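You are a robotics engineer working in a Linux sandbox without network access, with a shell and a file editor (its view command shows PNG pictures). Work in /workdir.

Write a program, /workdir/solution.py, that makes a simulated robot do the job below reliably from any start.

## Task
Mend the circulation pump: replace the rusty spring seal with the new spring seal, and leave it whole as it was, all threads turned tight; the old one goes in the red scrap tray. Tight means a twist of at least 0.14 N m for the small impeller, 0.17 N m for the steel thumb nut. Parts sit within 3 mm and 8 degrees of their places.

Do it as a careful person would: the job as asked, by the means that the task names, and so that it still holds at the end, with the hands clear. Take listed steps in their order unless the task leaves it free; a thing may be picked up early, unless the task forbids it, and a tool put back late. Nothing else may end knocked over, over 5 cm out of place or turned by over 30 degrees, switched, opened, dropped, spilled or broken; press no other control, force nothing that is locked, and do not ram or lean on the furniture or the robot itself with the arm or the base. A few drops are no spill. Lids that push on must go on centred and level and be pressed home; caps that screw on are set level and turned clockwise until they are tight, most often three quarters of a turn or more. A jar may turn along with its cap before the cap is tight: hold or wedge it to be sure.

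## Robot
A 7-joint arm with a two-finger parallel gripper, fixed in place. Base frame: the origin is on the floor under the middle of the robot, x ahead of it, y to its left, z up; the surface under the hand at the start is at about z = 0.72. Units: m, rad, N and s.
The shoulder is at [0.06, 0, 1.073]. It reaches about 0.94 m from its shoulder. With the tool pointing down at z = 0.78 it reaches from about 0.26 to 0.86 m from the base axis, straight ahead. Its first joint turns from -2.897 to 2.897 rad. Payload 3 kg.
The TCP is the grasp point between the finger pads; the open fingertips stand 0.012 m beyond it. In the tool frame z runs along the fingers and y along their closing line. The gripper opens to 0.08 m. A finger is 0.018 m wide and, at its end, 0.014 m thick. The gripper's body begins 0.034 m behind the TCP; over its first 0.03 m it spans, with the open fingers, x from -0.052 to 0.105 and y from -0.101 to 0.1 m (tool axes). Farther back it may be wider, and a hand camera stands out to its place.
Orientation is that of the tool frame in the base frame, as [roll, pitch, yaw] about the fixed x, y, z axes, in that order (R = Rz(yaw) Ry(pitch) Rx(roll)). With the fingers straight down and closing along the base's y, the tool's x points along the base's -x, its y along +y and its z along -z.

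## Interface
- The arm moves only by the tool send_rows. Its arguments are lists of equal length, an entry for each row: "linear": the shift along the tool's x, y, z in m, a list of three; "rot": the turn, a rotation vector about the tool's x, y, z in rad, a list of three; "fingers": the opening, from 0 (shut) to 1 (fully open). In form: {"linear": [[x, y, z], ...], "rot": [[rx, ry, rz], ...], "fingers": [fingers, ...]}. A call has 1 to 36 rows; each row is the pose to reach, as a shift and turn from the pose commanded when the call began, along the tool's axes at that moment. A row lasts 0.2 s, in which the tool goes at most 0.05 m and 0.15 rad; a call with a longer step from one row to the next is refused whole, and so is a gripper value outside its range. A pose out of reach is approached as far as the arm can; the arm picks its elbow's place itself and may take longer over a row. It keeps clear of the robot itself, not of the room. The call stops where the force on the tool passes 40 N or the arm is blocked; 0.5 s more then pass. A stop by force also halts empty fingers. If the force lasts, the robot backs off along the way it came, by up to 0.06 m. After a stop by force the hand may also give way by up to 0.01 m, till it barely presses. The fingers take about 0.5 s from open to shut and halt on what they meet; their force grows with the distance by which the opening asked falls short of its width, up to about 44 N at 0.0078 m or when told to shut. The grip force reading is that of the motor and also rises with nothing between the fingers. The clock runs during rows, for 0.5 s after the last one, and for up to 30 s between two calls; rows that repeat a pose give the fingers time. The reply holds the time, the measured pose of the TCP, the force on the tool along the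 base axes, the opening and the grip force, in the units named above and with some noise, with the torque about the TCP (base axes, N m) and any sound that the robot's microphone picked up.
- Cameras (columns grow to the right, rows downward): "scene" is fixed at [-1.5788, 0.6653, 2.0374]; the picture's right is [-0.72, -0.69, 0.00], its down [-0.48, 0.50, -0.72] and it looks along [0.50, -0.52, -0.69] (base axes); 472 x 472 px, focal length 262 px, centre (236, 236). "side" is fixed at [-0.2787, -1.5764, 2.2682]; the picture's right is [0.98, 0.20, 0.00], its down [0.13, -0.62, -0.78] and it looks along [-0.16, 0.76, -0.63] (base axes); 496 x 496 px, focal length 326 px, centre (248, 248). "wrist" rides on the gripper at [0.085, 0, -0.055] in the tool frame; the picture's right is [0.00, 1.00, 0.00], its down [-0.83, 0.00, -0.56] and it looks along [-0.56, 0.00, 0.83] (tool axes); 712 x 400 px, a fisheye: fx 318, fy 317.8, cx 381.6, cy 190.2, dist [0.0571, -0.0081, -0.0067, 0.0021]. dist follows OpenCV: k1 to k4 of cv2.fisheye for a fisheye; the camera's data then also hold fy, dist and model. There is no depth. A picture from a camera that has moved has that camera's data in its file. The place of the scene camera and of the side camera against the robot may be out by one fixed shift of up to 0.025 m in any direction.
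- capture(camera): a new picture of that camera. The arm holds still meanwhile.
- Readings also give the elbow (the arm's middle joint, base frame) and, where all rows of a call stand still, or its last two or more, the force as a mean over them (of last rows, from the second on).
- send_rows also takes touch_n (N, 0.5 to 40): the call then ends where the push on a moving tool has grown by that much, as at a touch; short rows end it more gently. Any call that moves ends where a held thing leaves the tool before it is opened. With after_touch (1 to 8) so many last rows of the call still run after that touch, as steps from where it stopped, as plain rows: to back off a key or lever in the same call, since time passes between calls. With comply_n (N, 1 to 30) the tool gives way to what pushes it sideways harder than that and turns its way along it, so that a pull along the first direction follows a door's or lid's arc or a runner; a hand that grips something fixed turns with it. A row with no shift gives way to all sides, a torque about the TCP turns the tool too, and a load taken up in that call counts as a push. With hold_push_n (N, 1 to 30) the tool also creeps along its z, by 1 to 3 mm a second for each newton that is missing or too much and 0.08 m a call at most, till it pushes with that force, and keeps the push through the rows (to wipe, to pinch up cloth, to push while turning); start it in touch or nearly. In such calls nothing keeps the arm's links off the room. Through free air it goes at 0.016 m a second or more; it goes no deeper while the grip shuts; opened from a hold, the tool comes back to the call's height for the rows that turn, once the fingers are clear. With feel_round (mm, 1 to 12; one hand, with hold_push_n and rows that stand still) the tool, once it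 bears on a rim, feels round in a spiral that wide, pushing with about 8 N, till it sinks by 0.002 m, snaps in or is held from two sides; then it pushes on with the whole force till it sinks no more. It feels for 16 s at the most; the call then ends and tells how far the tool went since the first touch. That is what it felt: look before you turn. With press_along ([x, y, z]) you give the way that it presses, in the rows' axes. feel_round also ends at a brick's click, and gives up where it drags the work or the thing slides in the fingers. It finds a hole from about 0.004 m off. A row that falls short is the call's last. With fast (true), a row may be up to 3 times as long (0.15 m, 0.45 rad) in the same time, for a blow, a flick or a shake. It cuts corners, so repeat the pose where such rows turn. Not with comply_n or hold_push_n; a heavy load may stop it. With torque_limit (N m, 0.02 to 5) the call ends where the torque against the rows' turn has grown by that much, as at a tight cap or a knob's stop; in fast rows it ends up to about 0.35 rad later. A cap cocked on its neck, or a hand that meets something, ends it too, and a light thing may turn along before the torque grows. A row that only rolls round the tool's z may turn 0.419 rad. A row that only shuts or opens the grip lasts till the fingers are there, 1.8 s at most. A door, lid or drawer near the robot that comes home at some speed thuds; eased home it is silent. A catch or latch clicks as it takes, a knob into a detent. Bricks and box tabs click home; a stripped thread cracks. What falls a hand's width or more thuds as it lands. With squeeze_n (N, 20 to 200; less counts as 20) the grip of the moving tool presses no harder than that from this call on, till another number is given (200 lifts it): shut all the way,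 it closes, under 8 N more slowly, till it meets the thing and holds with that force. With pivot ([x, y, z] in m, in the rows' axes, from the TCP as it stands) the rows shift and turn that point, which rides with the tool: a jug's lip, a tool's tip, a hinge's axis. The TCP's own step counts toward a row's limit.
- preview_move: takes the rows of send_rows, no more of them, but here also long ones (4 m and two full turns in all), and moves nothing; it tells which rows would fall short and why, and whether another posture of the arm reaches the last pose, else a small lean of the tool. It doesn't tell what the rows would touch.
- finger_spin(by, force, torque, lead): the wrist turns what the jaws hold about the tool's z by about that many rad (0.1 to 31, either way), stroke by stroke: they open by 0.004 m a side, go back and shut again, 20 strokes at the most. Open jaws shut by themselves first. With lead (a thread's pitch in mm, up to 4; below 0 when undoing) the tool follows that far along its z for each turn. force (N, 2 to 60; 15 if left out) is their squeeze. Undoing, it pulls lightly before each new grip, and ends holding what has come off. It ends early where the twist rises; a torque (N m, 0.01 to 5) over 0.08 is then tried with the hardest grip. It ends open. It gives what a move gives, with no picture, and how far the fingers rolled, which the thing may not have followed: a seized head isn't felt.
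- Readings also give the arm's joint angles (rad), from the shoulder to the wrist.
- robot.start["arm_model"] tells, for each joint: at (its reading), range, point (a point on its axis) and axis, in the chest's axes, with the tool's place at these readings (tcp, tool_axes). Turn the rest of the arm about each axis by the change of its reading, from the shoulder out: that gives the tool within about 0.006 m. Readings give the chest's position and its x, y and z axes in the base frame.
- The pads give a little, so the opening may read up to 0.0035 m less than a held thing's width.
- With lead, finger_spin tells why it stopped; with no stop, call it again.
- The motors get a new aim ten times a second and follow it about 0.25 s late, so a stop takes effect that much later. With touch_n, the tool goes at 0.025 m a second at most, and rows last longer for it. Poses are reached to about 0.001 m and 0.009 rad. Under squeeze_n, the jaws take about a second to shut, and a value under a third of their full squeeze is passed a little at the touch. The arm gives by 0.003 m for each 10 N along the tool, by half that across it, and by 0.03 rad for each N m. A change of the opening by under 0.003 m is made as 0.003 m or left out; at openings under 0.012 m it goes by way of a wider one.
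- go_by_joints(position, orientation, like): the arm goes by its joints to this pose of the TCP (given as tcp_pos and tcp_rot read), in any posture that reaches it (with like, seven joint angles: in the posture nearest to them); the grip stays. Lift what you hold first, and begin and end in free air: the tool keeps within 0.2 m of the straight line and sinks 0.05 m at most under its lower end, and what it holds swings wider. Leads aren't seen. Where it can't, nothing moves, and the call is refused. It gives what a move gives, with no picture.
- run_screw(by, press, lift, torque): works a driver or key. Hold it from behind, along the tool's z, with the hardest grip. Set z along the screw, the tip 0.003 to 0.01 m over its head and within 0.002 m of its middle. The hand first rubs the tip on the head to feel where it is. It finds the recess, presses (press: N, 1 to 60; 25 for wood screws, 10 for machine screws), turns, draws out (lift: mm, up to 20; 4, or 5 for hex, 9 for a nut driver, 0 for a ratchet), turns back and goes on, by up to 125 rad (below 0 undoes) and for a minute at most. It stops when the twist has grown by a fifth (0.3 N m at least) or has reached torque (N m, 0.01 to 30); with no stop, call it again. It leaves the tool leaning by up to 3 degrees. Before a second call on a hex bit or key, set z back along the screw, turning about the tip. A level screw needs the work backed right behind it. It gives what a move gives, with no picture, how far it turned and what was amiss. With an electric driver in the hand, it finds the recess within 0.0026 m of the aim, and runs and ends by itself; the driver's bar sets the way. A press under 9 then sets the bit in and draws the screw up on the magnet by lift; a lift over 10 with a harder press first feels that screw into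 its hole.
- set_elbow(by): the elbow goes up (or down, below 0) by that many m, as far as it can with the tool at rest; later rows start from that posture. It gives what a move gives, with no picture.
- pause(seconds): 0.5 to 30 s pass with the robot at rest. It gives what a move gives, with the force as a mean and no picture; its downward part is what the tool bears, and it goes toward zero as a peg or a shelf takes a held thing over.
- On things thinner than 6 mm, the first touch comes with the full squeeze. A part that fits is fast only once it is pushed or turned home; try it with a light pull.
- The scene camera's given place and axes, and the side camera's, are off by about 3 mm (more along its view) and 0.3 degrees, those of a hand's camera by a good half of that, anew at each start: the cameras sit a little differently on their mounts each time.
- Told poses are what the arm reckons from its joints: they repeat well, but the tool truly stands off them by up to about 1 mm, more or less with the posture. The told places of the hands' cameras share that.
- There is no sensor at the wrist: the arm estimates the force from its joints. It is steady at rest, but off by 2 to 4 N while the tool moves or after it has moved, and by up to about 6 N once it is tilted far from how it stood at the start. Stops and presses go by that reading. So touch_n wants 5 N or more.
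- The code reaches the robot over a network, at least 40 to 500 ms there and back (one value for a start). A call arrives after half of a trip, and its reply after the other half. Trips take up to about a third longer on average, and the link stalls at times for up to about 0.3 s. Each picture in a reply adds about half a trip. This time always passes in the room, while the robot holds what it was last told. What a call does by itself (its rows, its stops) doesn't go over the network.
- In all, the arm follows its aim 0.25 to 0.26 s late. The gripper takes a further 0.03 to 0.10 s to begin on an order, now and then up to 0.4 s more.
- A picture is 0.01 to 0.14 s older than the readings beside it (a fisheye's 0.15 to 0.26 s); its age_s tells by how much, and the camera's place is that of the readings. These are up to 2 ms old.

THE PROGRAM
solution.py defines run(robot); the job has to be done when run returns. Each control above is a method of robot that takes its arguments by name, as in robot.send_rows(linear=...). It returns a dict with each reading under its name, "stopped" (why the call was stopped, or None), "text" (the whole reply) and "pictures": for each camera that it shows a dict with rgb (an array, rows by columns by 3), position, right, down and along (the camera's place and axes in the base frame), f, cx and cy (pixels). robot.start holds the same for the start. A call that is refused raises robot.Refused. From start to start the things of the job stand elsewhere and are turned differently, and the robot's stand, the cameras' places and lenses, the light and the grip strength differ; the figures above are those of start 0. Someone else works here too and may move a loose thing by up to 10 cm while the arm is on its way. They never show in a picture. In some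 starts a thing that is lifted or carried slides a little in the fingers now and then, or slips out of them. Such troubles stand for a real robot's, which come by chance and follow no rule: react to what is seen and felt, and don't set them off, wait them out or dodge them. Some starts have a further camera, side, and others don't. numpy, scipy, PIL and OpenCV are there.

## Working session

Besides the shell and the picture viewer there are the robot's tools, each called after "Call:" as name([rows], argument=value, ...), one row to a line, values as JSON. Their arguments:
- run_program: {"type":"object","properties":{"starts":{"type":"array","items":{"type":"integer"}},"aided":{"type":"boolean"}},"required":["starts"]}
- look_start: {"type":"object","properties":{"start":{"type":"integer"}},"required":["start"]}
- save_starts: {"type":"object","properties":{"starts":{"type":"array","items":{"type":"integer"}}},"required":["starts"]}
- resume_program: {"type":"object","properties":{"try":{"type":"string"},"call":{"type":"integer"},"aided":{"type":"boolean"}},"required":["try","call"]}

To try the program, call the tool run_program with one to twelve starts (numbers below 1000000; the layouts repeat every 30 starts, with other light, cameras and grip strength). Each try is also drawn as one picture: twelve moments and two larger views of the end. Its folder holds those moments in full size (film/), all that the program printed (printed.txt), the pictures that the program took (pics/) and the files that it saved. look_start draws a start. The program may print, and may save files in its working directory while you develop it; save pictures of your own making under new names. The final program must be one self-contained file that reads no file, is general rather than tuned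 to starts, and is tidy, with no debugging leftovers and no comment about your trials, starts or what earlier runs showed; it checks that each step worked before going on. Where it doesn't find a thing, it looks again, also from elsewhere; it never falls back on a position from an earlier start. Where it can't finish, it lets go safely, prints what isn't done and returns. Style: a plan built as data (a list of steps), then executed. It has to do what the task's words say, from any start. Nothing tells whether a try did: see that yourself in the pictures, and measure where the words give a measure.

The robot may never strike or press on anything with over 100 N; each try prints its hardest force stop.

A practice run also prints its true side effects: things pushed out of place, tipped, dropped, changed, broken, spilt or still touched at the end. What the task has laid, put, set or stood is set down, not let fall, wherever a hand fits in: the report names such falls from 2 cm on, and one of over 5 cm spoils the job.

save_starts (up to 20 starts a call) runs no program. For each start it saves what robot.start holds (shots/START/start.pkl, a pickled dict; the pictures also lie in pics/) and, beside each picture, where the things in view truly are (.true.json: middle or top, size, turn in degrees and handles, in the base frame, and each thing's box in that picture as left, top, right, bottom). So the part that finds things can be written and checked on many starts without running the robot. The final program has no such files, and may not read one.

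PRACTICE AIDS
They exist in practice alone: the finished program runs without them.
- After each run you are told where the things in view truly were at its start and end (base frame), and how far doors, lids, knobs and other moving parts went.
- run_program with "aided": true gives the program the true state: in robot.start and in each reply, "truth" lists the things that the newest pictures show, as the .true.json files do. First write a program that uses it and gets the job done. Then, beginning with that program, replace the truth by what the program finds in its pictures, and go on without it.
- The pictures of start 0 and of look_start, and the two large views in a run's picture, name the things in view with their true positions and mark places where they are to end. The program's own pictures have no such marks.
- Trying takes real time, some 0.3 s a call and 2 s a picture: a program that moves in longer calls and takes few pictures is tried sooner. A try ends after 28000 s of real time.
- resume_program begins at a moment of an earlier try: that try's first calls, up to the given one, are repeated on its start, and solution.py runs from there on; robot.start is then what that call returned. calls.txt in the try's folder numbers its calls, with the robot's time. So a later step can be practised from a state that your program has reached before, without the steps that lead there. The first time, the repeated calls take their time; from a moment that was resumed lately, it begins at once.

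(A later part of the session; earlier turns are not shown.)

View /workdir/v/m0.png

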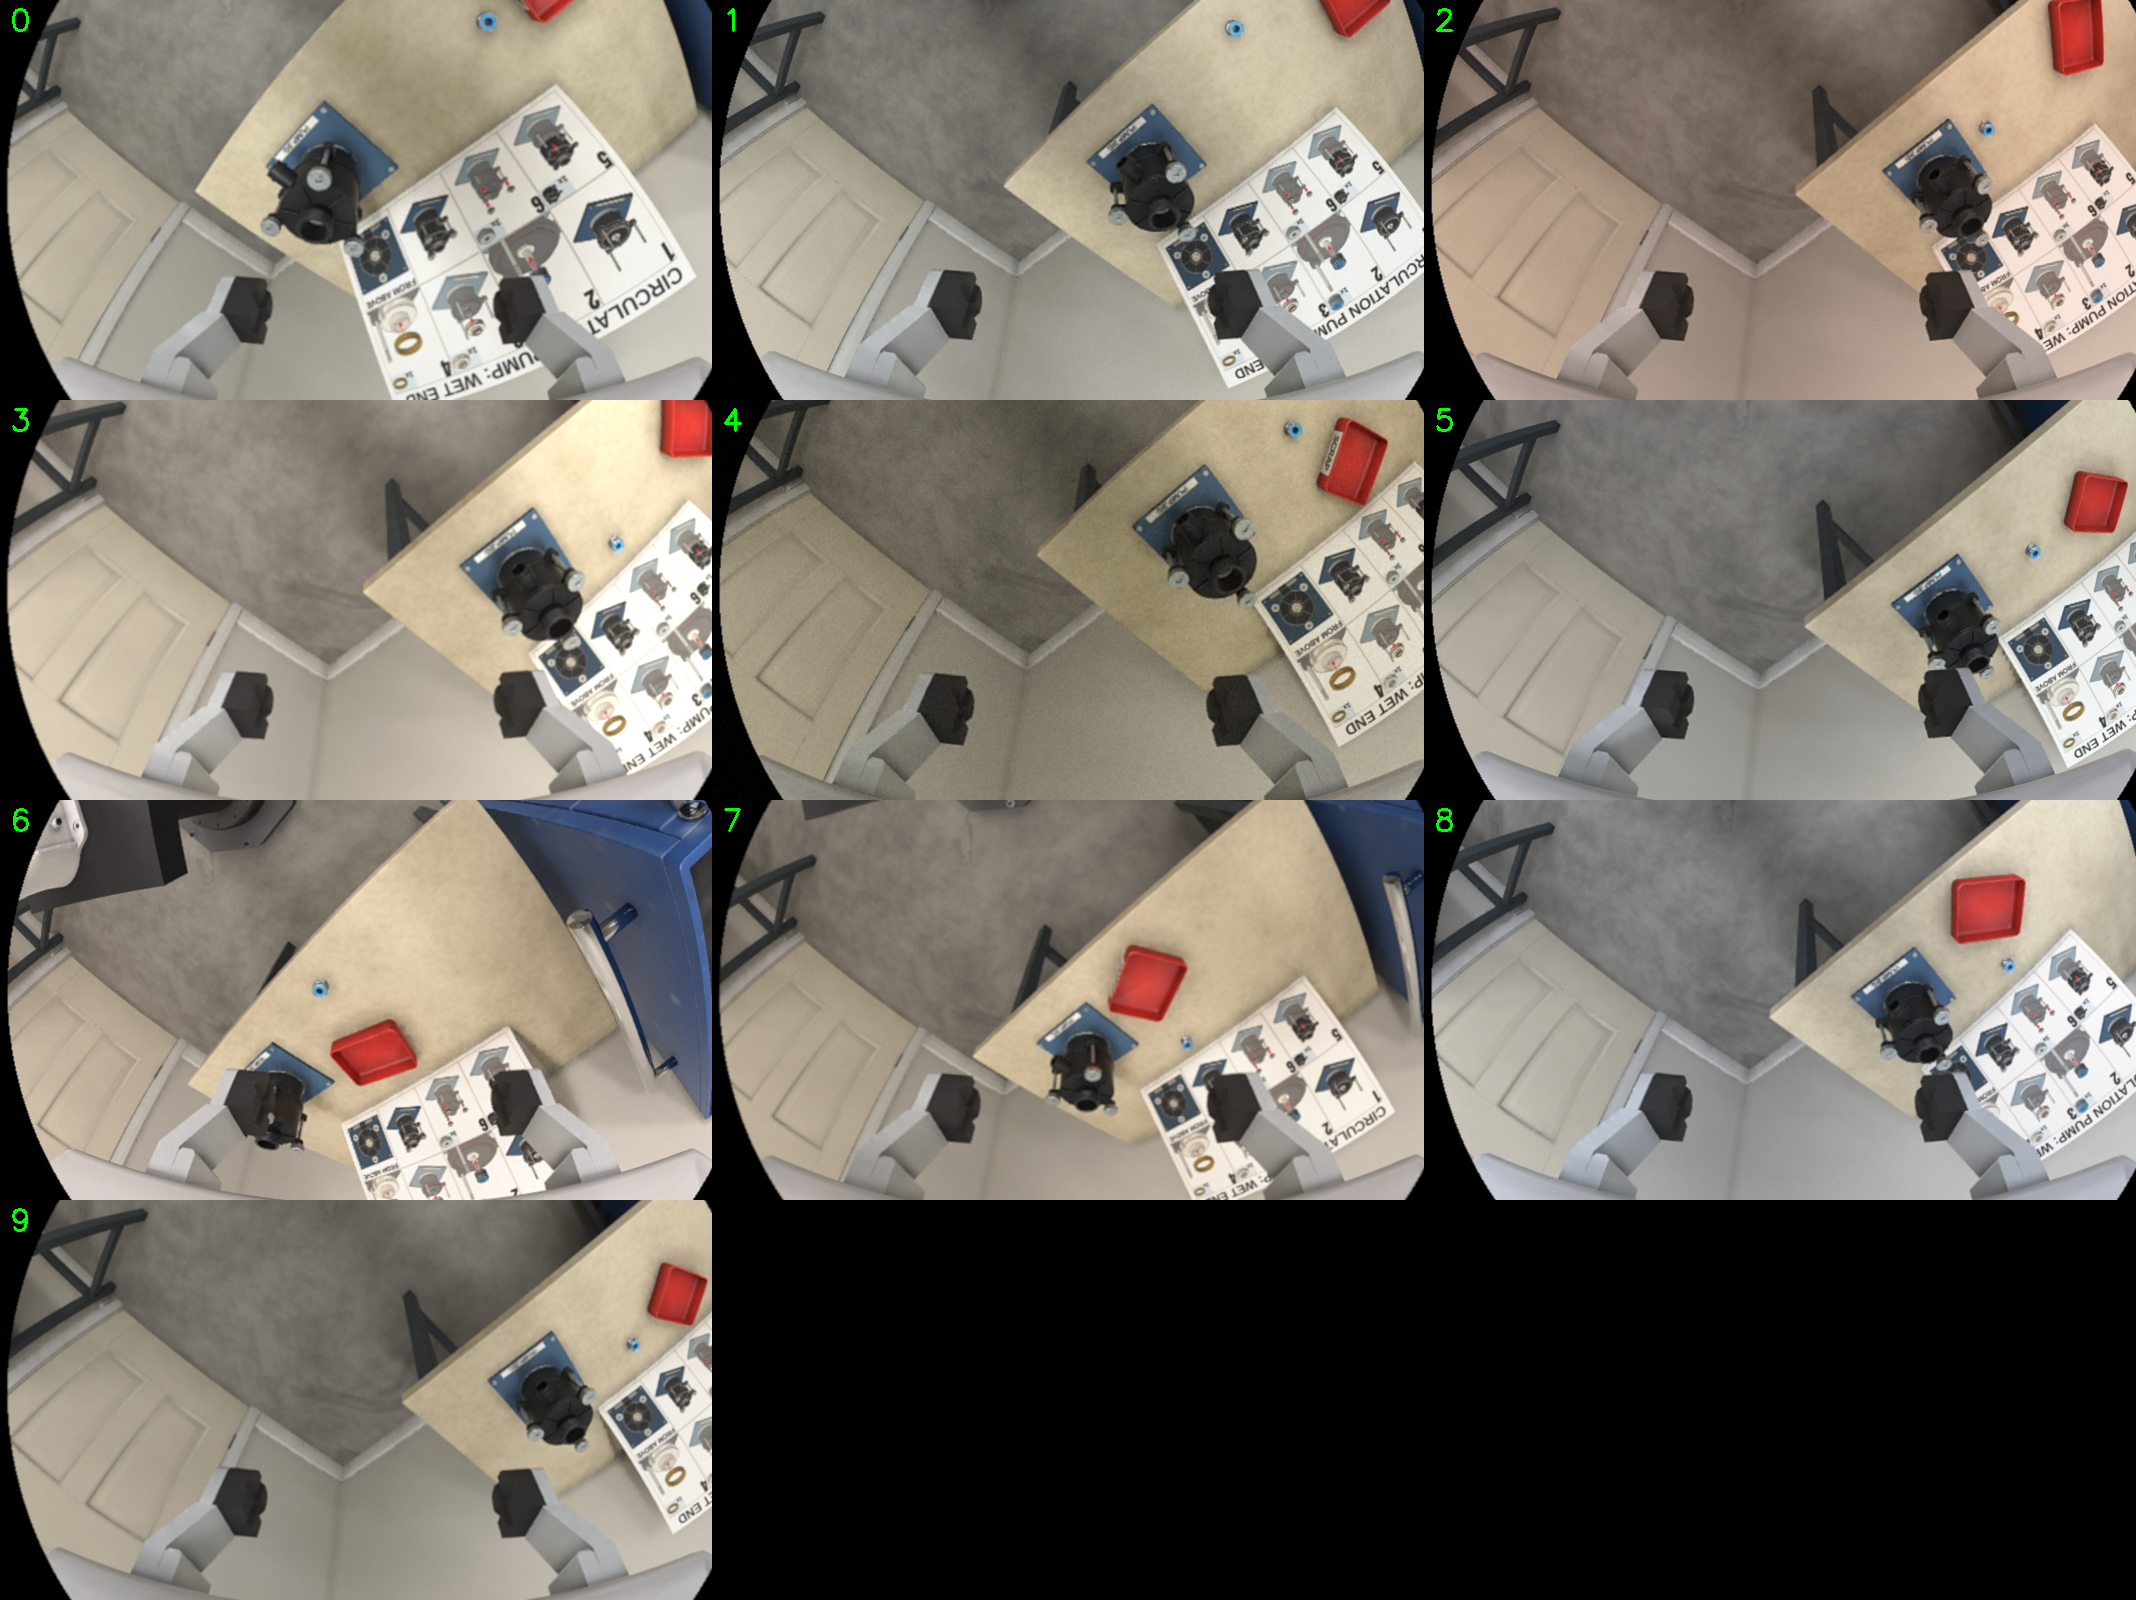

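View /workdir/v/m1.png

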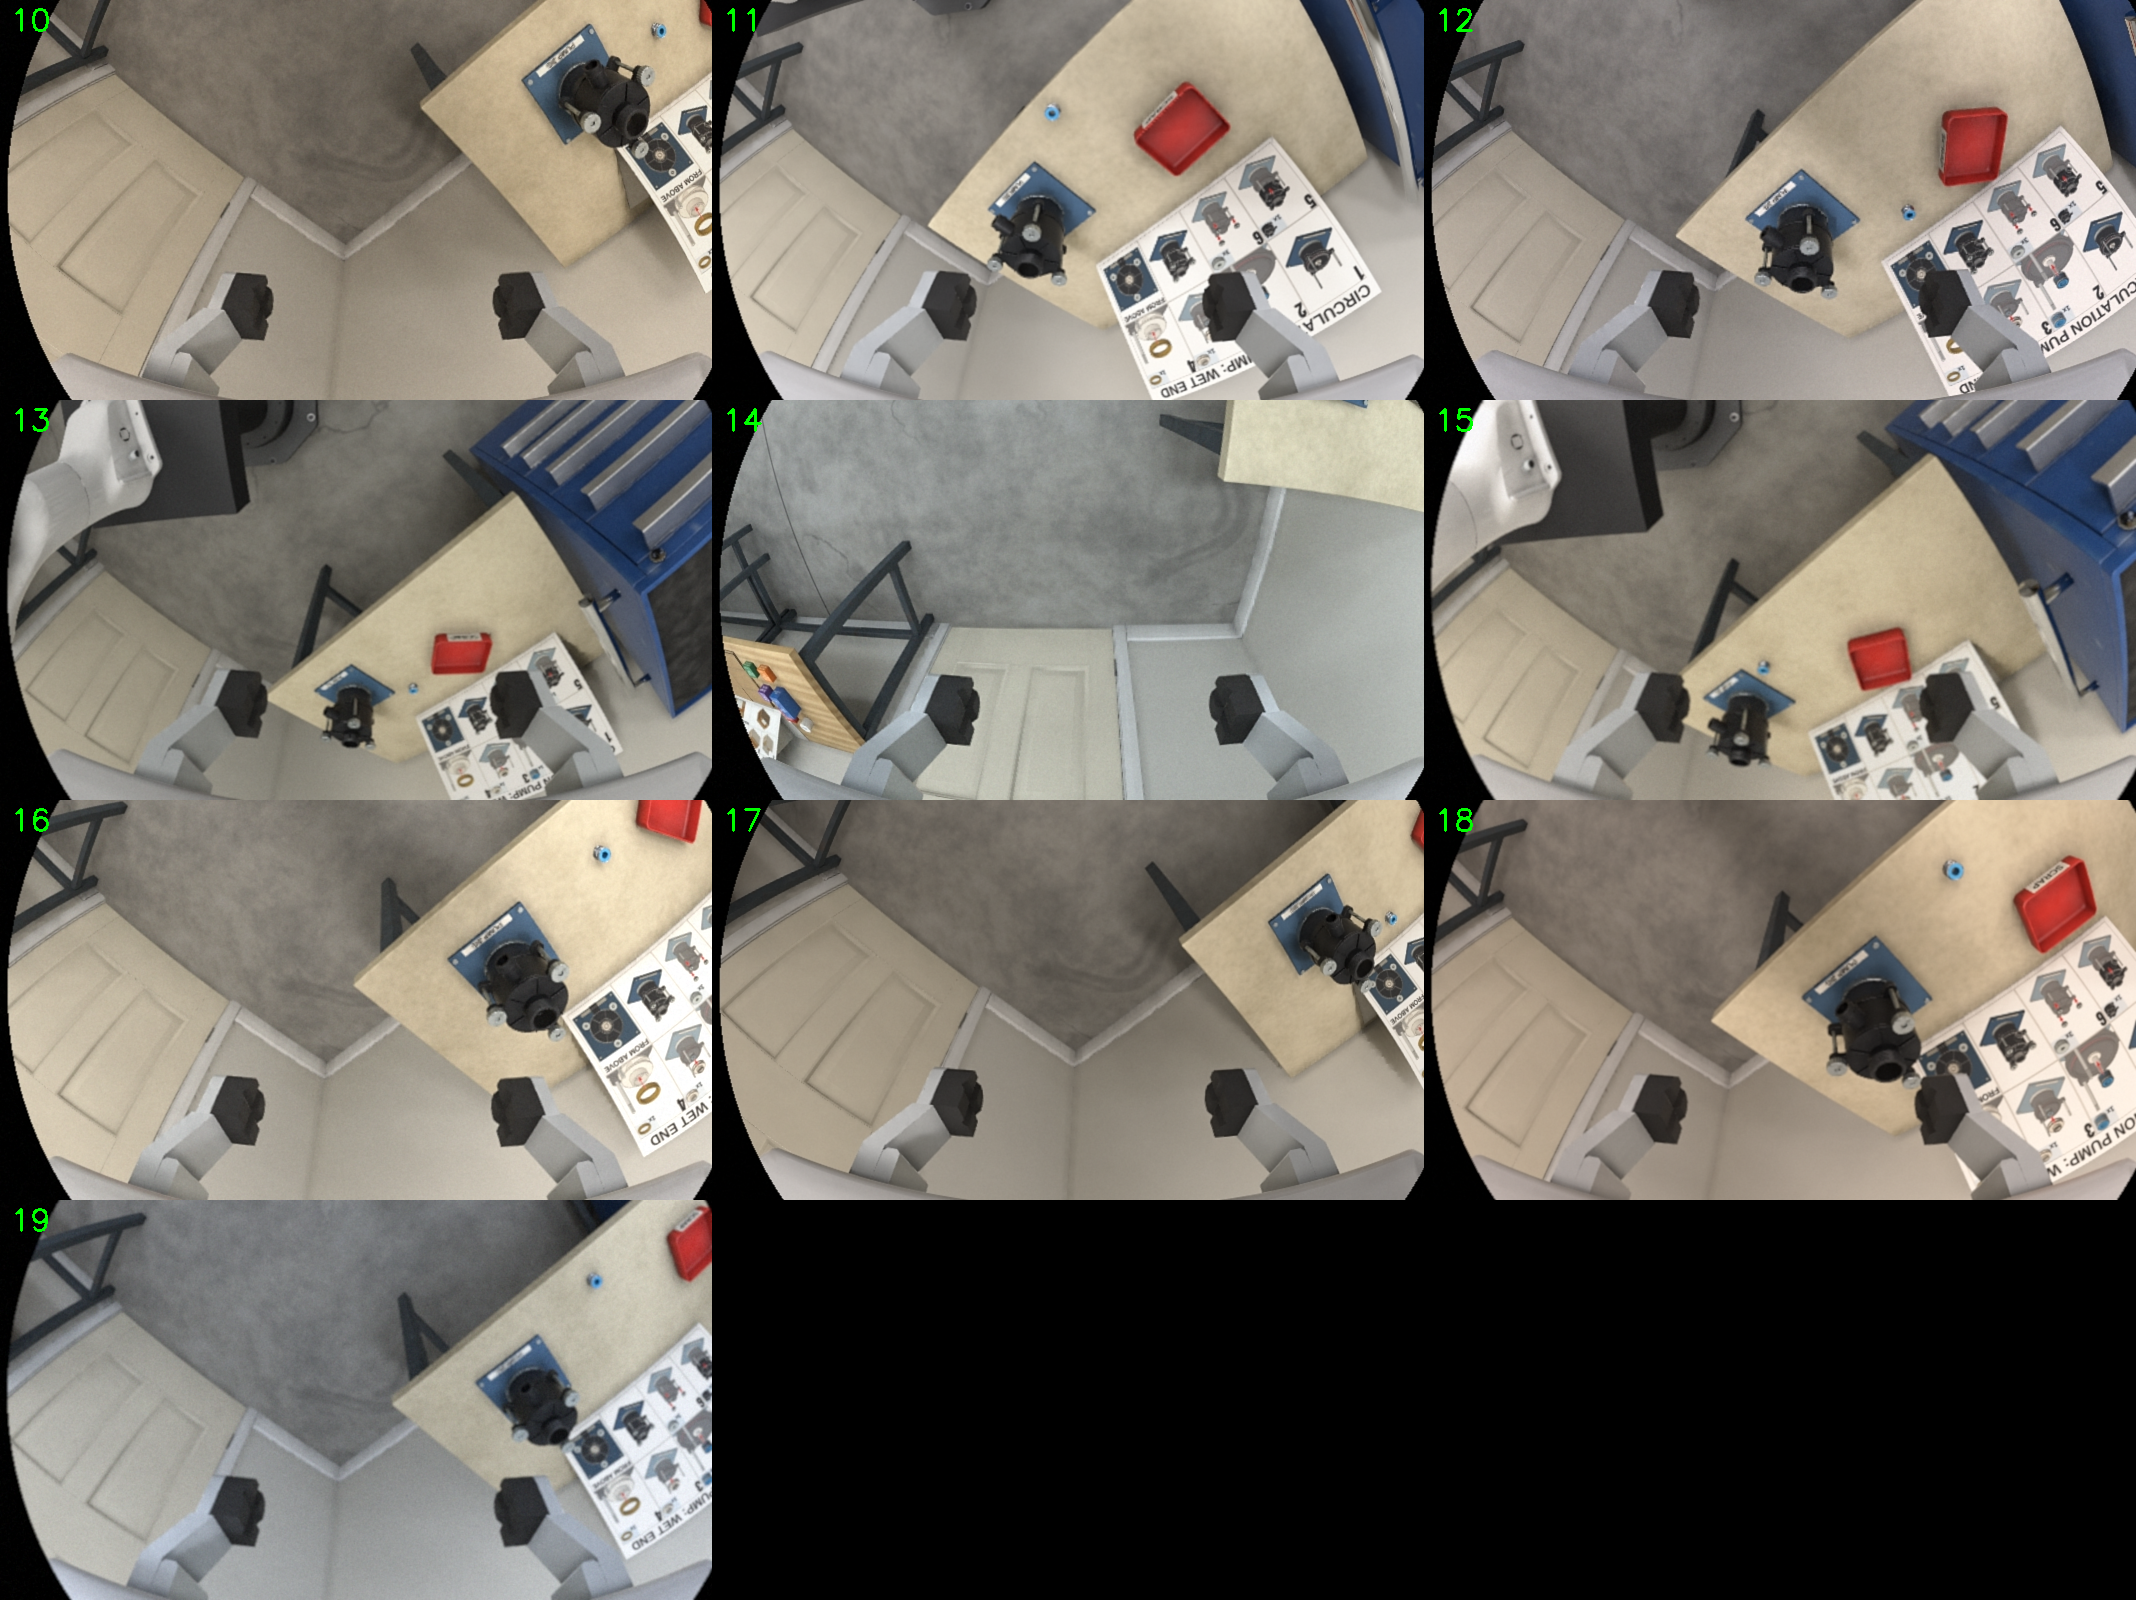

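View /workdir/v/m2.png

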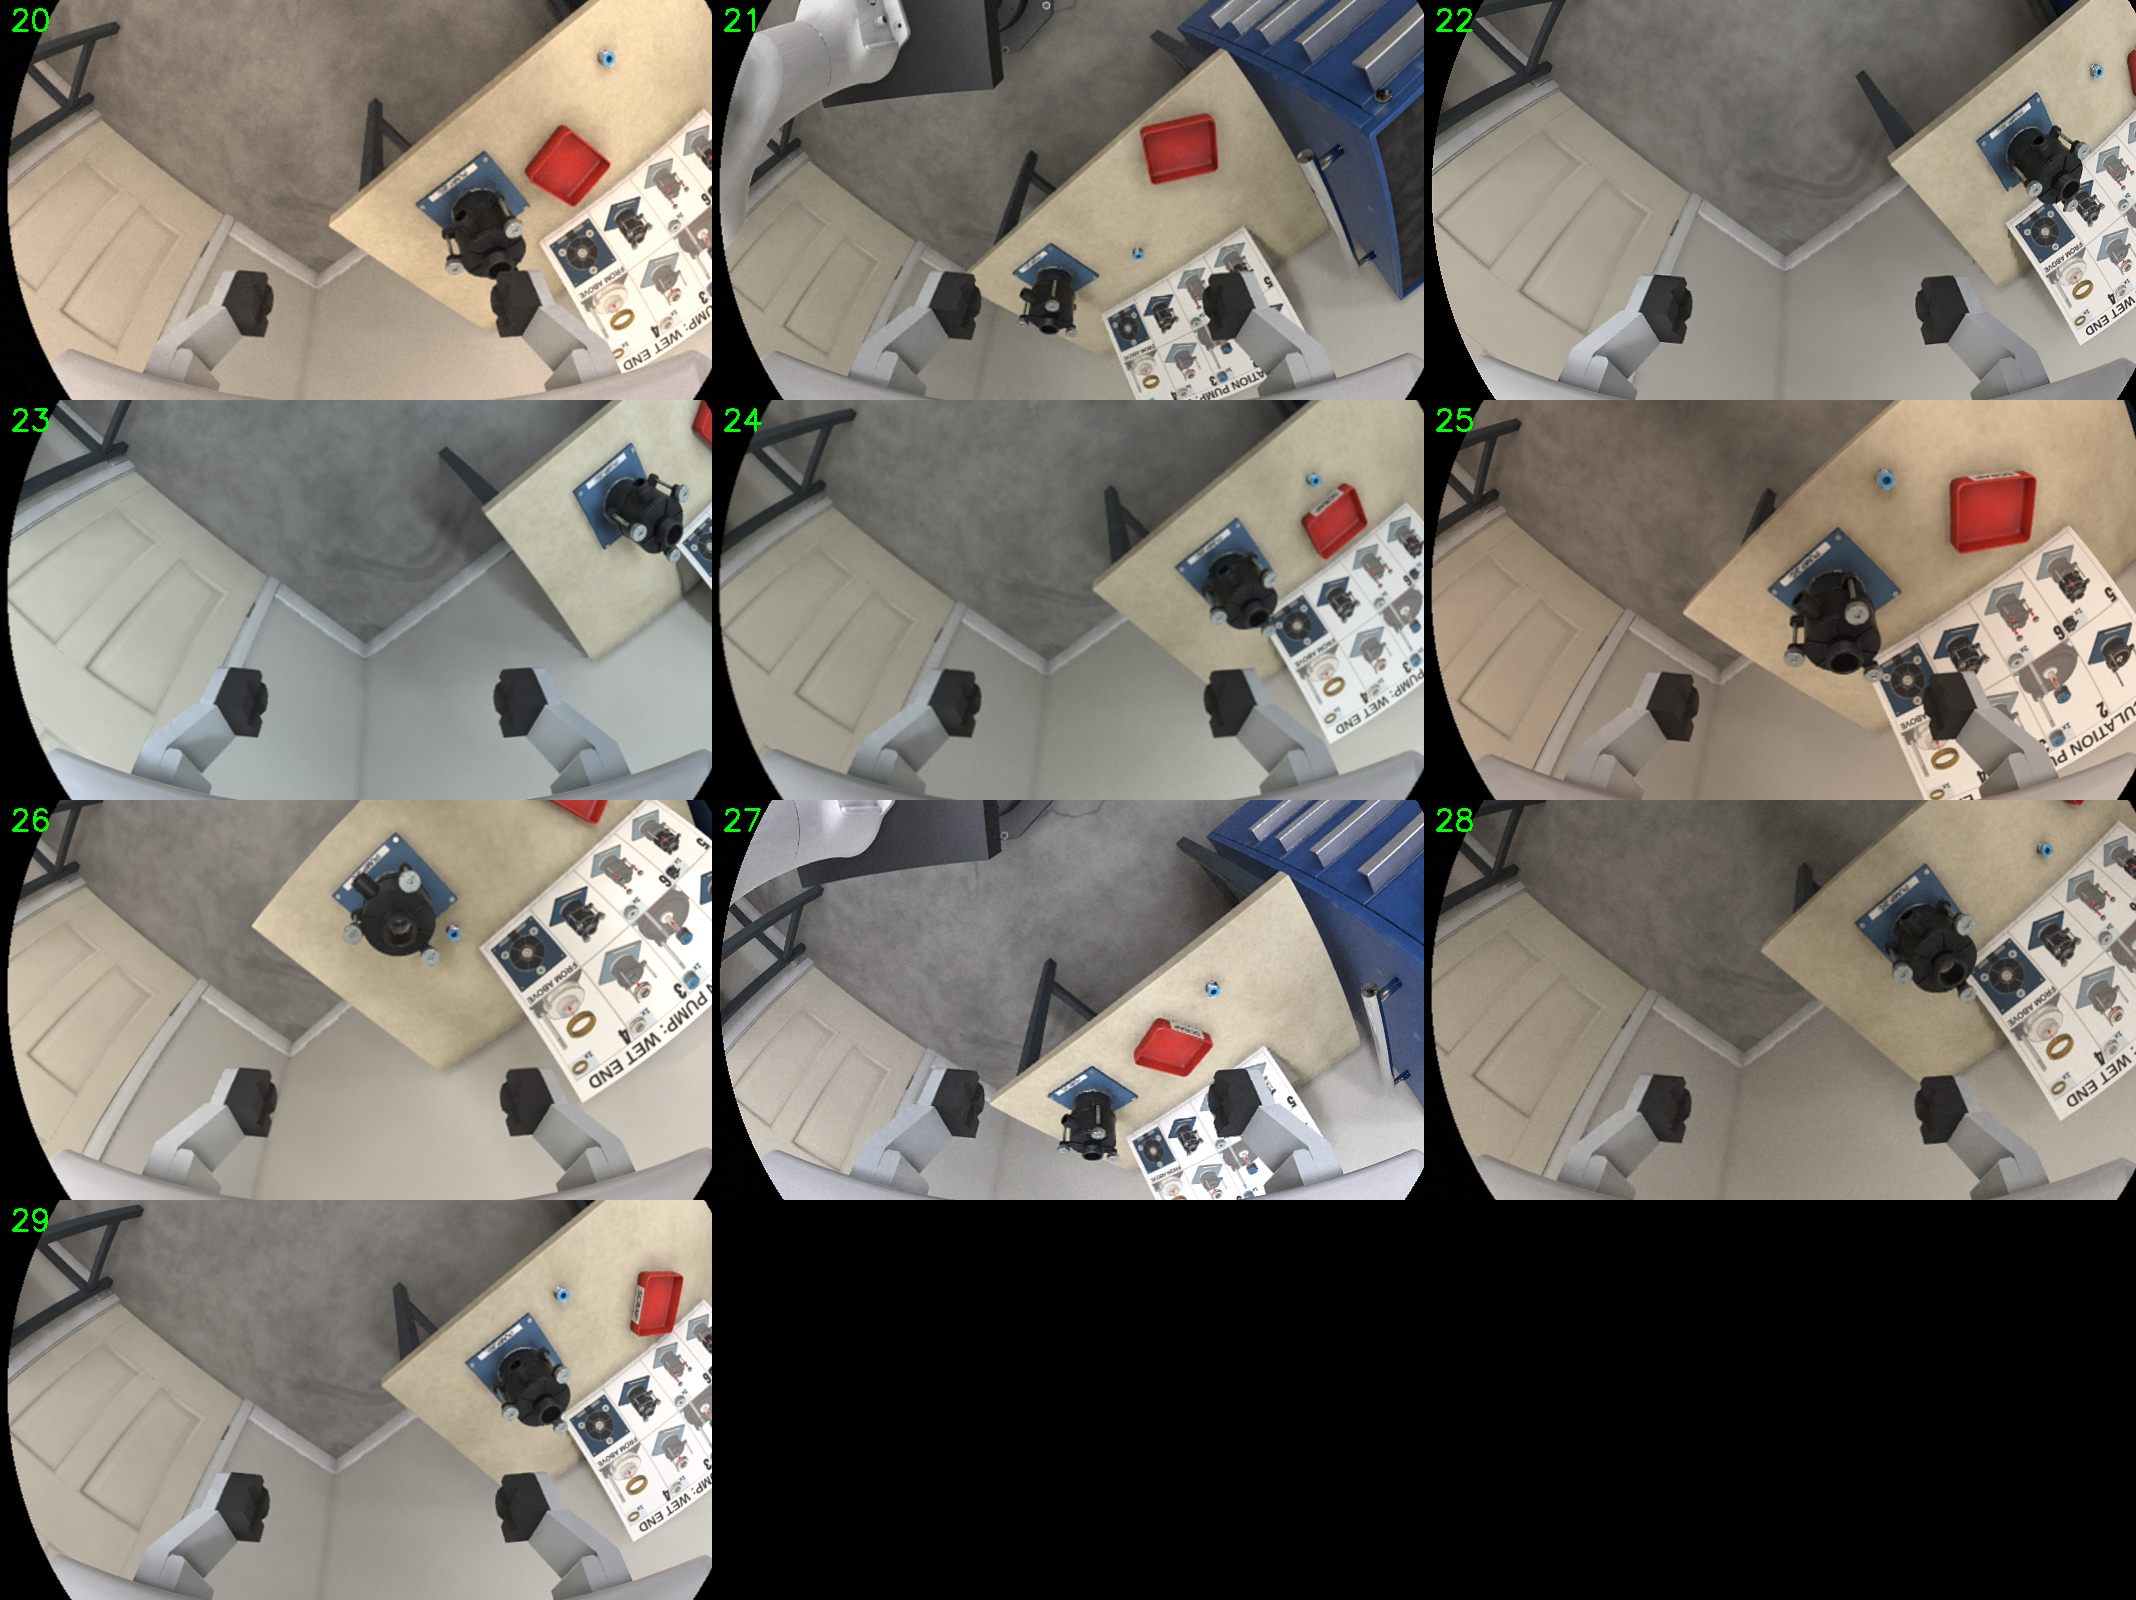

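```bash
cd /workdir; cat > base.py <<'E'
import numpy as np, cv2, pickle, json
from scipy.spatial.transform import Rotation as Rot

def rpy(r): return Rot.from_euler('xyz', r).as_matrix()
def down(yaw, tilt=0.0):
    "yaw: direction in which the camera looks (tool -x)"
    return Rot.from_euler('z', yaw).as_matrix() @ Rot.from_euler('y', -tilt).as_matrix() @ np.diag([-1., 1., -1.])

class Arm:
    def __init__(s, robot):
        s.r = robot; s.last = robot.start; s.sync(); s.f = min(1, s.last['width']/0.08); s.n = 0
    def sync(s):
        s.p = np.array(s.last['tcp_pos'], float); s.R = rpy(s.last['tcp_rot'])
    def note(s, rep, tag=''):
        s.last = rep
        print(tag, '|', ' ; '.join(l for l in rep['text'].split('\n') if not l.startswith(('chest', 'elbow'))), flush=True)
        return rep
    def move(s, p=None, R=None, f=None, step=0.04, astep=0.14, hold=0, tag='move', **kw):
        p = s.p.copy() if p is None else np.array(p, float); R = s.R if R is None else R
        if f is not None: s.f = f
        while True:
            d = s.R.T @ (p - s.p); w = Rot.from_matrix(s.R.T @ R).as_rotvec()
            n = max(1, int(np.ceil(max(np.linalg.norm(d)/step, np.linalg.norm(w)/astep))))
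            m = min(n, 36 - hold)
            k = [(i+1)/n for i in range(m)] + [m/n]*hold
            rep = s.note(s.r.send_rows(linear=[(d*t).tolist() for t in k], rot=[(w*t).tolist() for t in k], fingers=[s.f]*len(k), **kw), tag)
            if rep['stopped'] or 'hold_push_n' in kw or 'comply_n' in kw:
                print('STOPPED', rep['stopped']); s.sync(); return rep
            s.p = s.p + s.R @ d * k[-1]; s.R = s.R @ Rot.from_rotvec(w*k[-1]).as_matrix()
            if m == n: return rep
    def call(s, name, **kw):
        rep = s.note(getattr(s.r, name)(**kw), name + str(kw)); s.sync(); return rep
    def snap(s, name, cam='wrist'):
        rep = s.r.capture(camera=cam); pic = dict(rep['pictures'][cam])
        pic['tcp_pos'] = rep['tcp_pos']; pic['tcp_rot'] = rep['tcp_rot']; pic['truth'] = rep.get('truth'); pic['width'] = rep['width']
        pickle.dump(pic, open(name + '.pkl', 'wb')); s.last = rep
        return pic
E
cat > ex1.py <<'E'
def run(robot):
    a = Arm(robot)
    print(robot.start['truth'])
    C = np.array([0.555, 0.244])
    ly = np.radians(41); u = np.array([np.cos(ly), np.sin(ly), 0]); v = np.array([-u[1], u[0], 0])
    L = np.array([0.63, 0.465, 0.853])
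    for i, s in enumerate([0.11, 0, -0.11]):
        p = L - u*0.05 + v*s; p[2] = 1.0
        a.move(p, down(ly), hold=2); a.snap(f'leaf{i}')
    for i, s in enumerate([-0.11, 0, 0.11]):
        p = L - u*0.10 + v*s; p[2] = 0.92
        a.move(p, down(ly), hold=2); a.snap(f'leafb{i}')
    a.move([0.5, 0.3, 1.0])
    for i, y in enumerate([45, 0, -45, -90, 90]):
        a.move([*C, 0.92], down(np.radians(y)), hold=2); a.snap(f'pump{i}')
    y = np.radians(45); u = np.array([np.cos(y), np.sin(y), 0])
    a.move(np.array([*C, 0.92]) + u*0.07, down(y), hold=2); a.snap('pumptop')
    a.move(np.array([*C, 0.92]) - u*0.1, down(y), hold=2); a.snap('pumpside0')
    a.move(np.array([*C, 0.80]) - u*0.13, down(y,0.3), hold=2); a.snap('pumpside1')
E
cat base.py ex1.py > solution.py
```

```text
(no output)
```

Call:
run_program(starts=[0], aided=true)

```text
start 0: the program crashed; ended at 3 s after 2 calls; force stops 0; side effects: none; picture: runs/003_start0/film.png
truly, at the start (base frame, m): new spring seal middle [0.347, 0.446, 0.728], turned 7.0 degrees; small pump housing middle [0.553, 0.241, 0.828], turned -45.0 degrees; steel thumb nut middle [0.596, 0.285, 0.847], turned -45.0 degrees; steel thumb nut middle [0.498, 0.254, 0.847], turned -45.0 degrees; steel thumb nut middle [0.565, 0.187, 0.847], turned -45.0 degrees; red scrap tray top [0.265, 0.503, 0.724], turned 46.0 degrees; pump leaflet middle [0.63, 0.465, 0.853], turned -49.0 degrees; red scrap tray middle [0.265, 0.503, 0.735], turned 46.0 degrees
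truly, at the end (base frame, m): new spring seal middle [0.347, 0.446, 0.728], turned 7.0 degrees; small pump housing middle [0.553, 0.241, 0.828], turned -45.0 degrees; steel thumb nut middle [0.596, 0.285, 0.847], turned -45.0 degrees; steel thumb nut middle [0.498, 0.254, 0.847], turned -45.0 degrees; red scrap tray top [0.265, 0.503, 0.724], turned 46.0 degrees; pump leaflet middle [0.63, 0.465, 0.853], turned -49.0 degrees; red scrap tray middle [0.265, 0.503, 0.735], turned 46.0 degrees
[{'name': 'new spring seal', 'centre': [0.347, 0.446, 0.728], 'size': [0.023, 0.023, 0.016], 'yaw': 7.0, 'tilt': 0, 'foot_top_z': [0.72, 0.736]}, {'name': 'small pump housing', 'centre': [0.553, 0.241, 0.828], 'size': [0.113, 0.141, 0.08], 'yaw': -45.0, 'tilt': 0, 'foot_top_z': [0.788, 0.868]}, {'name': 'steel thumb nut', 'centre': [0.596, 0.285, 0.847], 'size': [0.025, 0.025, 0.013], 'yaw': -45.0, 'tilt': 0, 'foot_top_z': [0.841, 0.854]}, {'name': 'steel thumb nut', 'centre': [0.498, 0.254, 0.847], 'size': [0.025, 0.025, 0.013], 'yaw': -45.0, 'tilt': 0, 'foot_top_z': [0.841, 0.854]}, {'name': 'steel thumb nut', 'centre': [0.565, 0.187, 0.847], 'size': [0.025, 0.025, 0.013], 'yaw': -45.0, 'tilt': 0, 'foot_top_z': [0.841, 0.854]}, {'name': 'red scrap tray', 'top': [0.265, 0.503, 0.724], 'size': [0.11, 0.09], 'yaw': 46.0}, {'name': 'pump leaflet', 'centre': [0.63, 0.465, 0.853], 'size': [0.42, 0.193, 0.265], 'yaw': -49.0, 'tilt': 0, 'foot_top_z': [0.72, 0.985]}, {'name': 'red scrap tray', 'centre': [0.265, 0.503, 0.735], 'size': [0.12, 0.1, 0.03], 'yaw': 46.0, 'tilt': 0, 'foot_top_z': [0.72, 0.75]}]
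move | time_s: 2.2 ; tcp_pos: [0.5196, 0.516, 0.9995] ; tcp_rot: [-3.138, -0.003, -2.428] ; wrist_force: [-2.4, 0.2, -0.6] ; mean force: [-1.48, 1.25, -0.63] ; ft_torque: [-0.04, -0.31, 0.07] ; width: 0.0801 ; grip_force: 0.0 ; joint angles: [0.768, 0.504, 0.093, 1.545, -0.054, 1.098, 0.161] ; joints allow a turn about the tool's z of: [2.094, -4.014]
Traceback (most recent call last):
  File "solution.py", line 46, in run
    a.move(p, down(ly), hold=2); a.snap(f'leaf{i}')
                                 ~~~~~~^^^^^^^^^^^^
  File "solution.py", line 35, in snap
    pic['tcp_pos'] = rep['tcp_pos']; pic['tcp_rot'] = rep['tcp_rot']; pic['truth'] = rep.get('truth'); pic['width'] = rep['width']
                     ~~~^^^^^^^^^^^
KeyError: 'tcp_pos'
```

```bash
cd /workdir; python3 - <<'E'
s=open('base.py').read()
s=s.replace("pic['tcp_pos'] = rep['tcp_pos']; pic['tcp_rot'] = rep['tcp_rot']; pic['truth'] = rep.get('truth'); pic['width'] = rep['width']","pic['tcp_pos'] = s.last['tcp_pos']; pic['tcp_rot'] = s.last['tcp_rot']; pic['truth'] = rep.get('truth'); pic['width'] = s.last['width']; print('snap', name, list(rep), list(s.last['pictures']) if 'pictures' in s.last else None, rep['text'][:200])")
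s=s.replace("'wb')); s.last = rep","'wb'))")
open('base.py','w').write(s)
E
sed -i "/print(robot.start\['truth'\])/d" ex1.py; cat base.py ex1.py > solution.py
```

```text
(no output)
```

Call:
run_program(starts=[0], aided=true)

```text
start 0: the program ran to its end; ended at 39 s after 29 calls; force stops 0; side effects: none; picture: runs/004_start0/film.png
truly, at the start (base frame, m): new spring seal middle [0.347, 0.446, 0.728], turned 7.0 degrees; small pump housing middle [0.553, 0.241, 0.828], turned -45.0 degrees; steel thumb nut middle [0.596, 0.285, 0.847], turned -45.0 degrees; steel thumb nut middle [0.498, 0.254, 0.847], turned -45.0 degrees; steel thumb nut middle [0.565, 0.187, 0.847], turned -45.0 degrees; red scrap tray top [0.265, 0.503, 0.724], turned 46.0 degrees; pump leaflet middle [0.63, 0.465, 0.853], turned -49.0 degrees; red scrap tray middle [0.265, 0.503, 0.735], turned 46.0 degrees
truly, at the end (base frame, m): new spring seal middle [0.347, 0.446, 0.728], turned 7.0 degrees; small pump housing middle [0.553, 0.241, 0.828], turned -45.0 degrees; red scrap tray top [0.265, 0.503, 0.724], turned 46.0 degrees; pump leaflet middle [0.63, 0.465, 0.853], turned -49.0 degrees; red scrap tray middle [0.265, 0.503, 0.735], turned 46.0 degrees
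9, 0.2445, 0.9198] ; tcp_rot: [3.142, -0.002, 2.358] ; wrist_force: [-1.8, 1.2, -0.4] ; mean force: [-1.85, 1.39, -0.39] ; ft_torque: [0.17, -0.19, -0.1] ; width: 0.0801 ; grip_force: 0.0 ; joint angles: [0.644, 0.227, -0.187, 2.204, 0.066, 0.716, 1.196] ; joints allow a turn about the tool's z of: [0.873, -5.585]
snap pump2 ['stopped', 'text', 'taken', 'truth', 'pictures'] [] taken
move | time_s: 25.1 ; tcp_pos: [0.5545, 0.2443, 0.92] ; tcp_rot: [-3.138, 0.0, 1.573] ; wrist_force: [-1.1, 0.5, -0.9] ; mean force: [-0.98, 0.79, -0.86] ; ft_torque: [0.02, 0.08, -0.1] ; width: 0.0801 ; grip_force: 0.0 ; joint angles: [0.785, 0.236, -0.33, 2.203, 0.117, 0.723, 1.946] ; joints allow a turn about the tool's z of: [0.175, -5.76]
snap pump3 ['stopped', 'text', 'taken', 'truth', 'pictures'] [] taken
move | time_s: 31.3 ; tcp_pos: [0.5548, 0.2447, 0.9199] ; tcp_rot: [3.139, -0.002, -1.569] ; wrist_force: [0.3, 1.9, -0.5] ; mean force: [0.24, 1.79, -0.63] ; ft_torque: [-0.04, 0.07, 0.01] ; width: 0.0801 ; grip_force: 0.0 ; joint angles: [0.398, 0.223, 0.063, 2.203, -0.021, 0.717, -1.098] ; joints allow a turn about the tool's z of: [3.316, -2.618]
snap pump4 ['stopped', 'text', 'taken', 'truth', 'pictures'] [] taken
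move | time_s: 33.9 ; tcp_pos: [0.6038, 0.2941, 0.9194] ; tcp_rot: [3.142, -0.004, -2.356] ; wrist_force: [-0.1, 0.9, 0.4] ; mean force: [-0.43, 0.8, 0.26] ; ft_torque: [0.11, 0.04, -0.17] ; width: 0.0801 ; grip_force: 0.0 ; joint angles: [0.559, 0.393, -0.066, 1.944, 0.035, 0.808, -0.312] ; joints allow a turn about the tool's z of: [2.967, -3.84]
snap pumptop ['stopped', 'text', 'taken', 'truth', 'pictures'] [] taken
move | time_s: 36.2 ; tcp_pos: [0.4841, 0.1743, 0.9202] ; tcp_rot: [3.142, -0.002, -2.356] ; wrist_force: [-0.2, 0.6, 0.3] ; mean force: [-0.9, 0.36, 0.13] ; ft_torque: [0.25, 0.2, -0.04] ; width: 0.0801 ; grip_force: 0.0 ; joint angles: [0.494, -0.012, -0.105, 2.525, -0.003, 0.63, -0.394] ; joints allow a turn about the tool's z of: [2.443, -3.142]
snap pumpside0 ['stopped', 'text', 'taken', 'truth', 'pictures'] [] taken
move | time_s: 38.6 ; tcp_pos: [0.4633, 0.1518, 0.7995] ; tcp_rot: [-3.14, 0.298, -2.355] ; wrist_force: [-1.6, 0.1, -1.6] ; mean force: [-1.82, 0.9, -0.27] ; ft_torque: [0.14, 0.04, 0.03] ; width: 0.0801 ; grip_force: 0.0 ; joint angles: [-0.208, 0.382, 0.693, 2.639, 1.028, -0.159, -1.414] ; joints allow a turn about the tool's z of: [3.84, -4.363]
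snap pumpside1 ['stopped', 'text', 'taken', 'truth', 'pictures'] [] taken
```

```bash
cd /workdir; ls runs/004_start0 runs/004_start0/*/ | head -80; cat runs/004_start0/calls.txt | head -5; cat > vw.py <<'E'
import numpy as np, cv2, pickle
def load(p): return pickle.load(open(p,'rb'))
def project(pic,P):
    P=np.asarray(P,float); d=P-np.asarray(pic['position'])
    x=d@np.asarray(pic['right']); y=d@np.asarray(pic['down']); z=d@np.asarray(pic['along'])
    r=np.hypot(x,y)+1e-12; th=np.arctan2(r,z); k=pic['dist']; t2=th*th
    td=th*(1+t2*(k[0]+t2*(k[1]+t2*(k[2]+t2*k[3]))))
    return np.stack([pic['cx']+pic['f']*td*x/r, pic['cy']+pic['fy']*td*y/r],-1)
def plane(pic,o,u,v,w,h,res,interp=cv2.INTER_CUBIC):
    "picture resampled on a plane: o centre, u right, v down"
    a=(np.arange(int(w/res))+.5)*res-w/2; b=(np.arange(int(h/res))+.5)*res-h/2
    P=np.asarray(o)+a[None,:,None]*np.asarray(u)+b[:,None,None]*np.asarray(v)
    q=project(pic,P).astype(np.float32)
    return cv2.remap(np.ascontiguousarray(pic['rgb'][:,:,::-1]),q[...,0],q[...,1],interp)
def gamma(im,g=0.6): return (255*(im/255.)**g).astype(np.uint8)
def grid(ims,n):
    ims=list(ims)+[ims[0]*0]*(-len(ims)%n)
    return np.vstack([np.hstack(ims[j:j+n]) for j in range(0,len(ims),n)])
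E
python3 -c "
from vw import *
ims=[cv2.resize(load(f'runs/004_start0/{n}.pkl')['rgb'][::-1,::-1,::-1][:,60:660],None,fx=1.6,fy=1.6,interpolation=cv2.INTER_CUBIC) for n in ['leaf0','leaf2','leafb2','leafb0']]
cv2.imwrite('v/a.png',grid(ims,2))
"
```

```text
runs/004_start0:
calls.txt
film
film.png
leaf0.pkl
leaf1.pkl
leaf2.pkl
leafb0.pkl
leafb1.pkl
leafb2.pkl
pics
printed.txt
pump0.pkl
pump1.pkl
pump2.pkl
pump3.pkl
pump4.pkl
pumpside0.pkl
pumpside1.pkl
pumptop.pkl
solution.py

runs/004_start0/film/:
00_0s.png
01_6s.png
02_6s.png
03_12s.png
04_20s.png
05_20s.png
06_25s.png
07_25s.png
08_31s.png
09_36s.png
10_36s.png
11_39s.png

runs/004_start0/pics/:
000_scene.json
000_scene.png
000_side.json
000_side.png
000_wrist.json
000_wrist.png
002_wrist.json
002_wrist.png
004_wrist.json
004_wrist.png
007_wrist.json
007_wrist.png
009_wrist.json
009_wrist.png
011_wrist.json
011_wrist.png
014_wrist.json
014_wrist.png
017_wrist.json
017_wrist.png
020_wrist.json
020_wrist.png
022_wrist.json
022_wrist.png
025_wrist.json
025_wrist.png
028_wrist.json
028_wrist.png
030_wrist.json
030_wrist.png
032_wrist.json
032_wrist.png
035_wrist.json
035_wrist.png
1 2.2 s send_rows
2 2.4 s capture
3 4.2 s send_rows
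4 4.4 s capture
5 6.2 s send_rows
```

View /workdir/v/a.png

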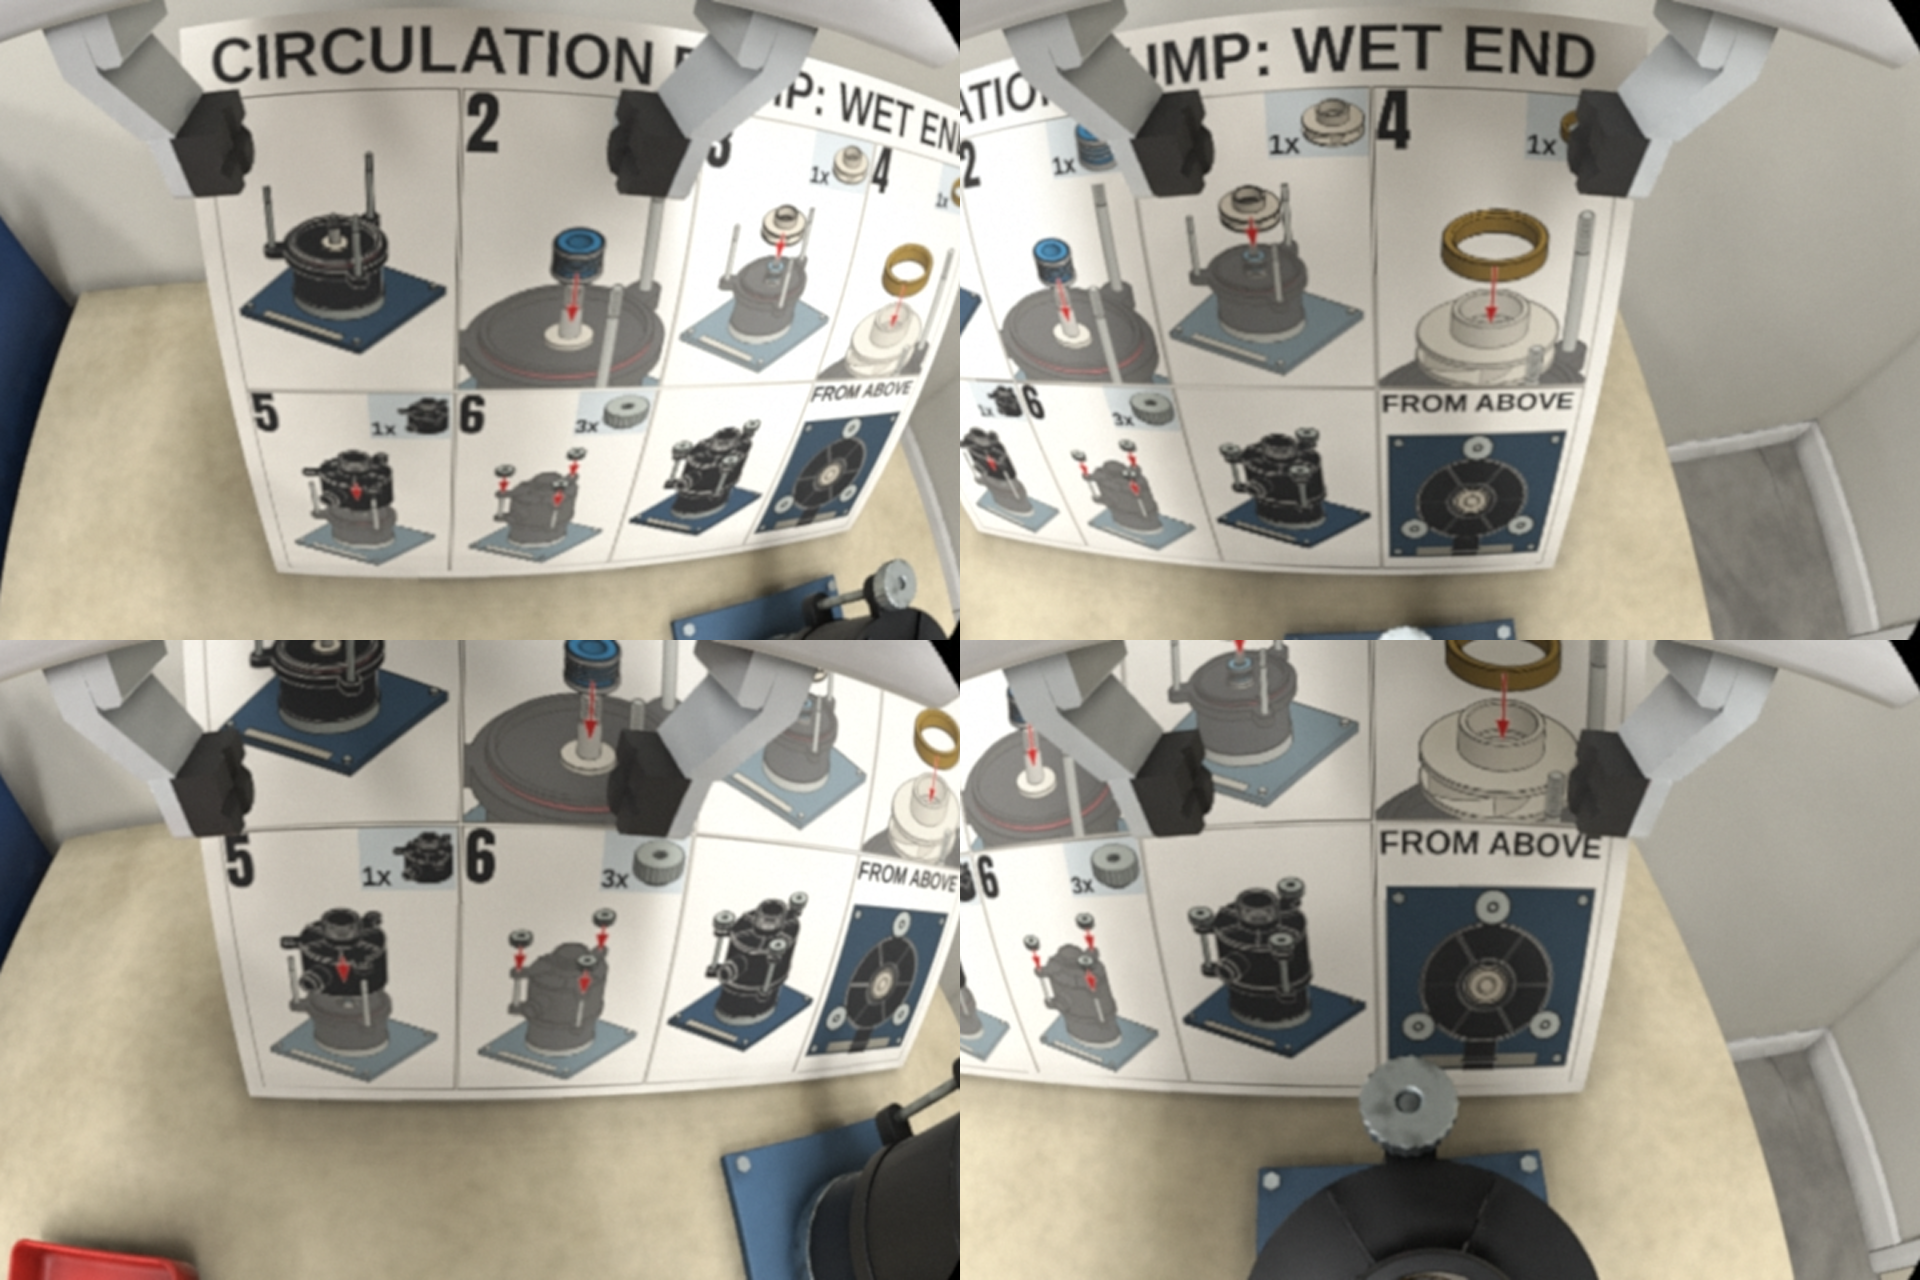

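```bash
cd /workdir; python3 -c "
from vw import *
ims=[gamma(cv2.resize(load(f'runs/004_start0/{n}.pkl')['rgb'][::-1,::-1,::-1][:,130:530],None,fx=1.5,fy=1.5,interpolation=cv2.INTER_CUBIC),.7) for n in ['pump0','pump1','pump2','pumptop','pumpside0','pumpside1']]
cv2.imwrite('v/a.png',grid(ims,3))
"
```

```text
(no output)
```

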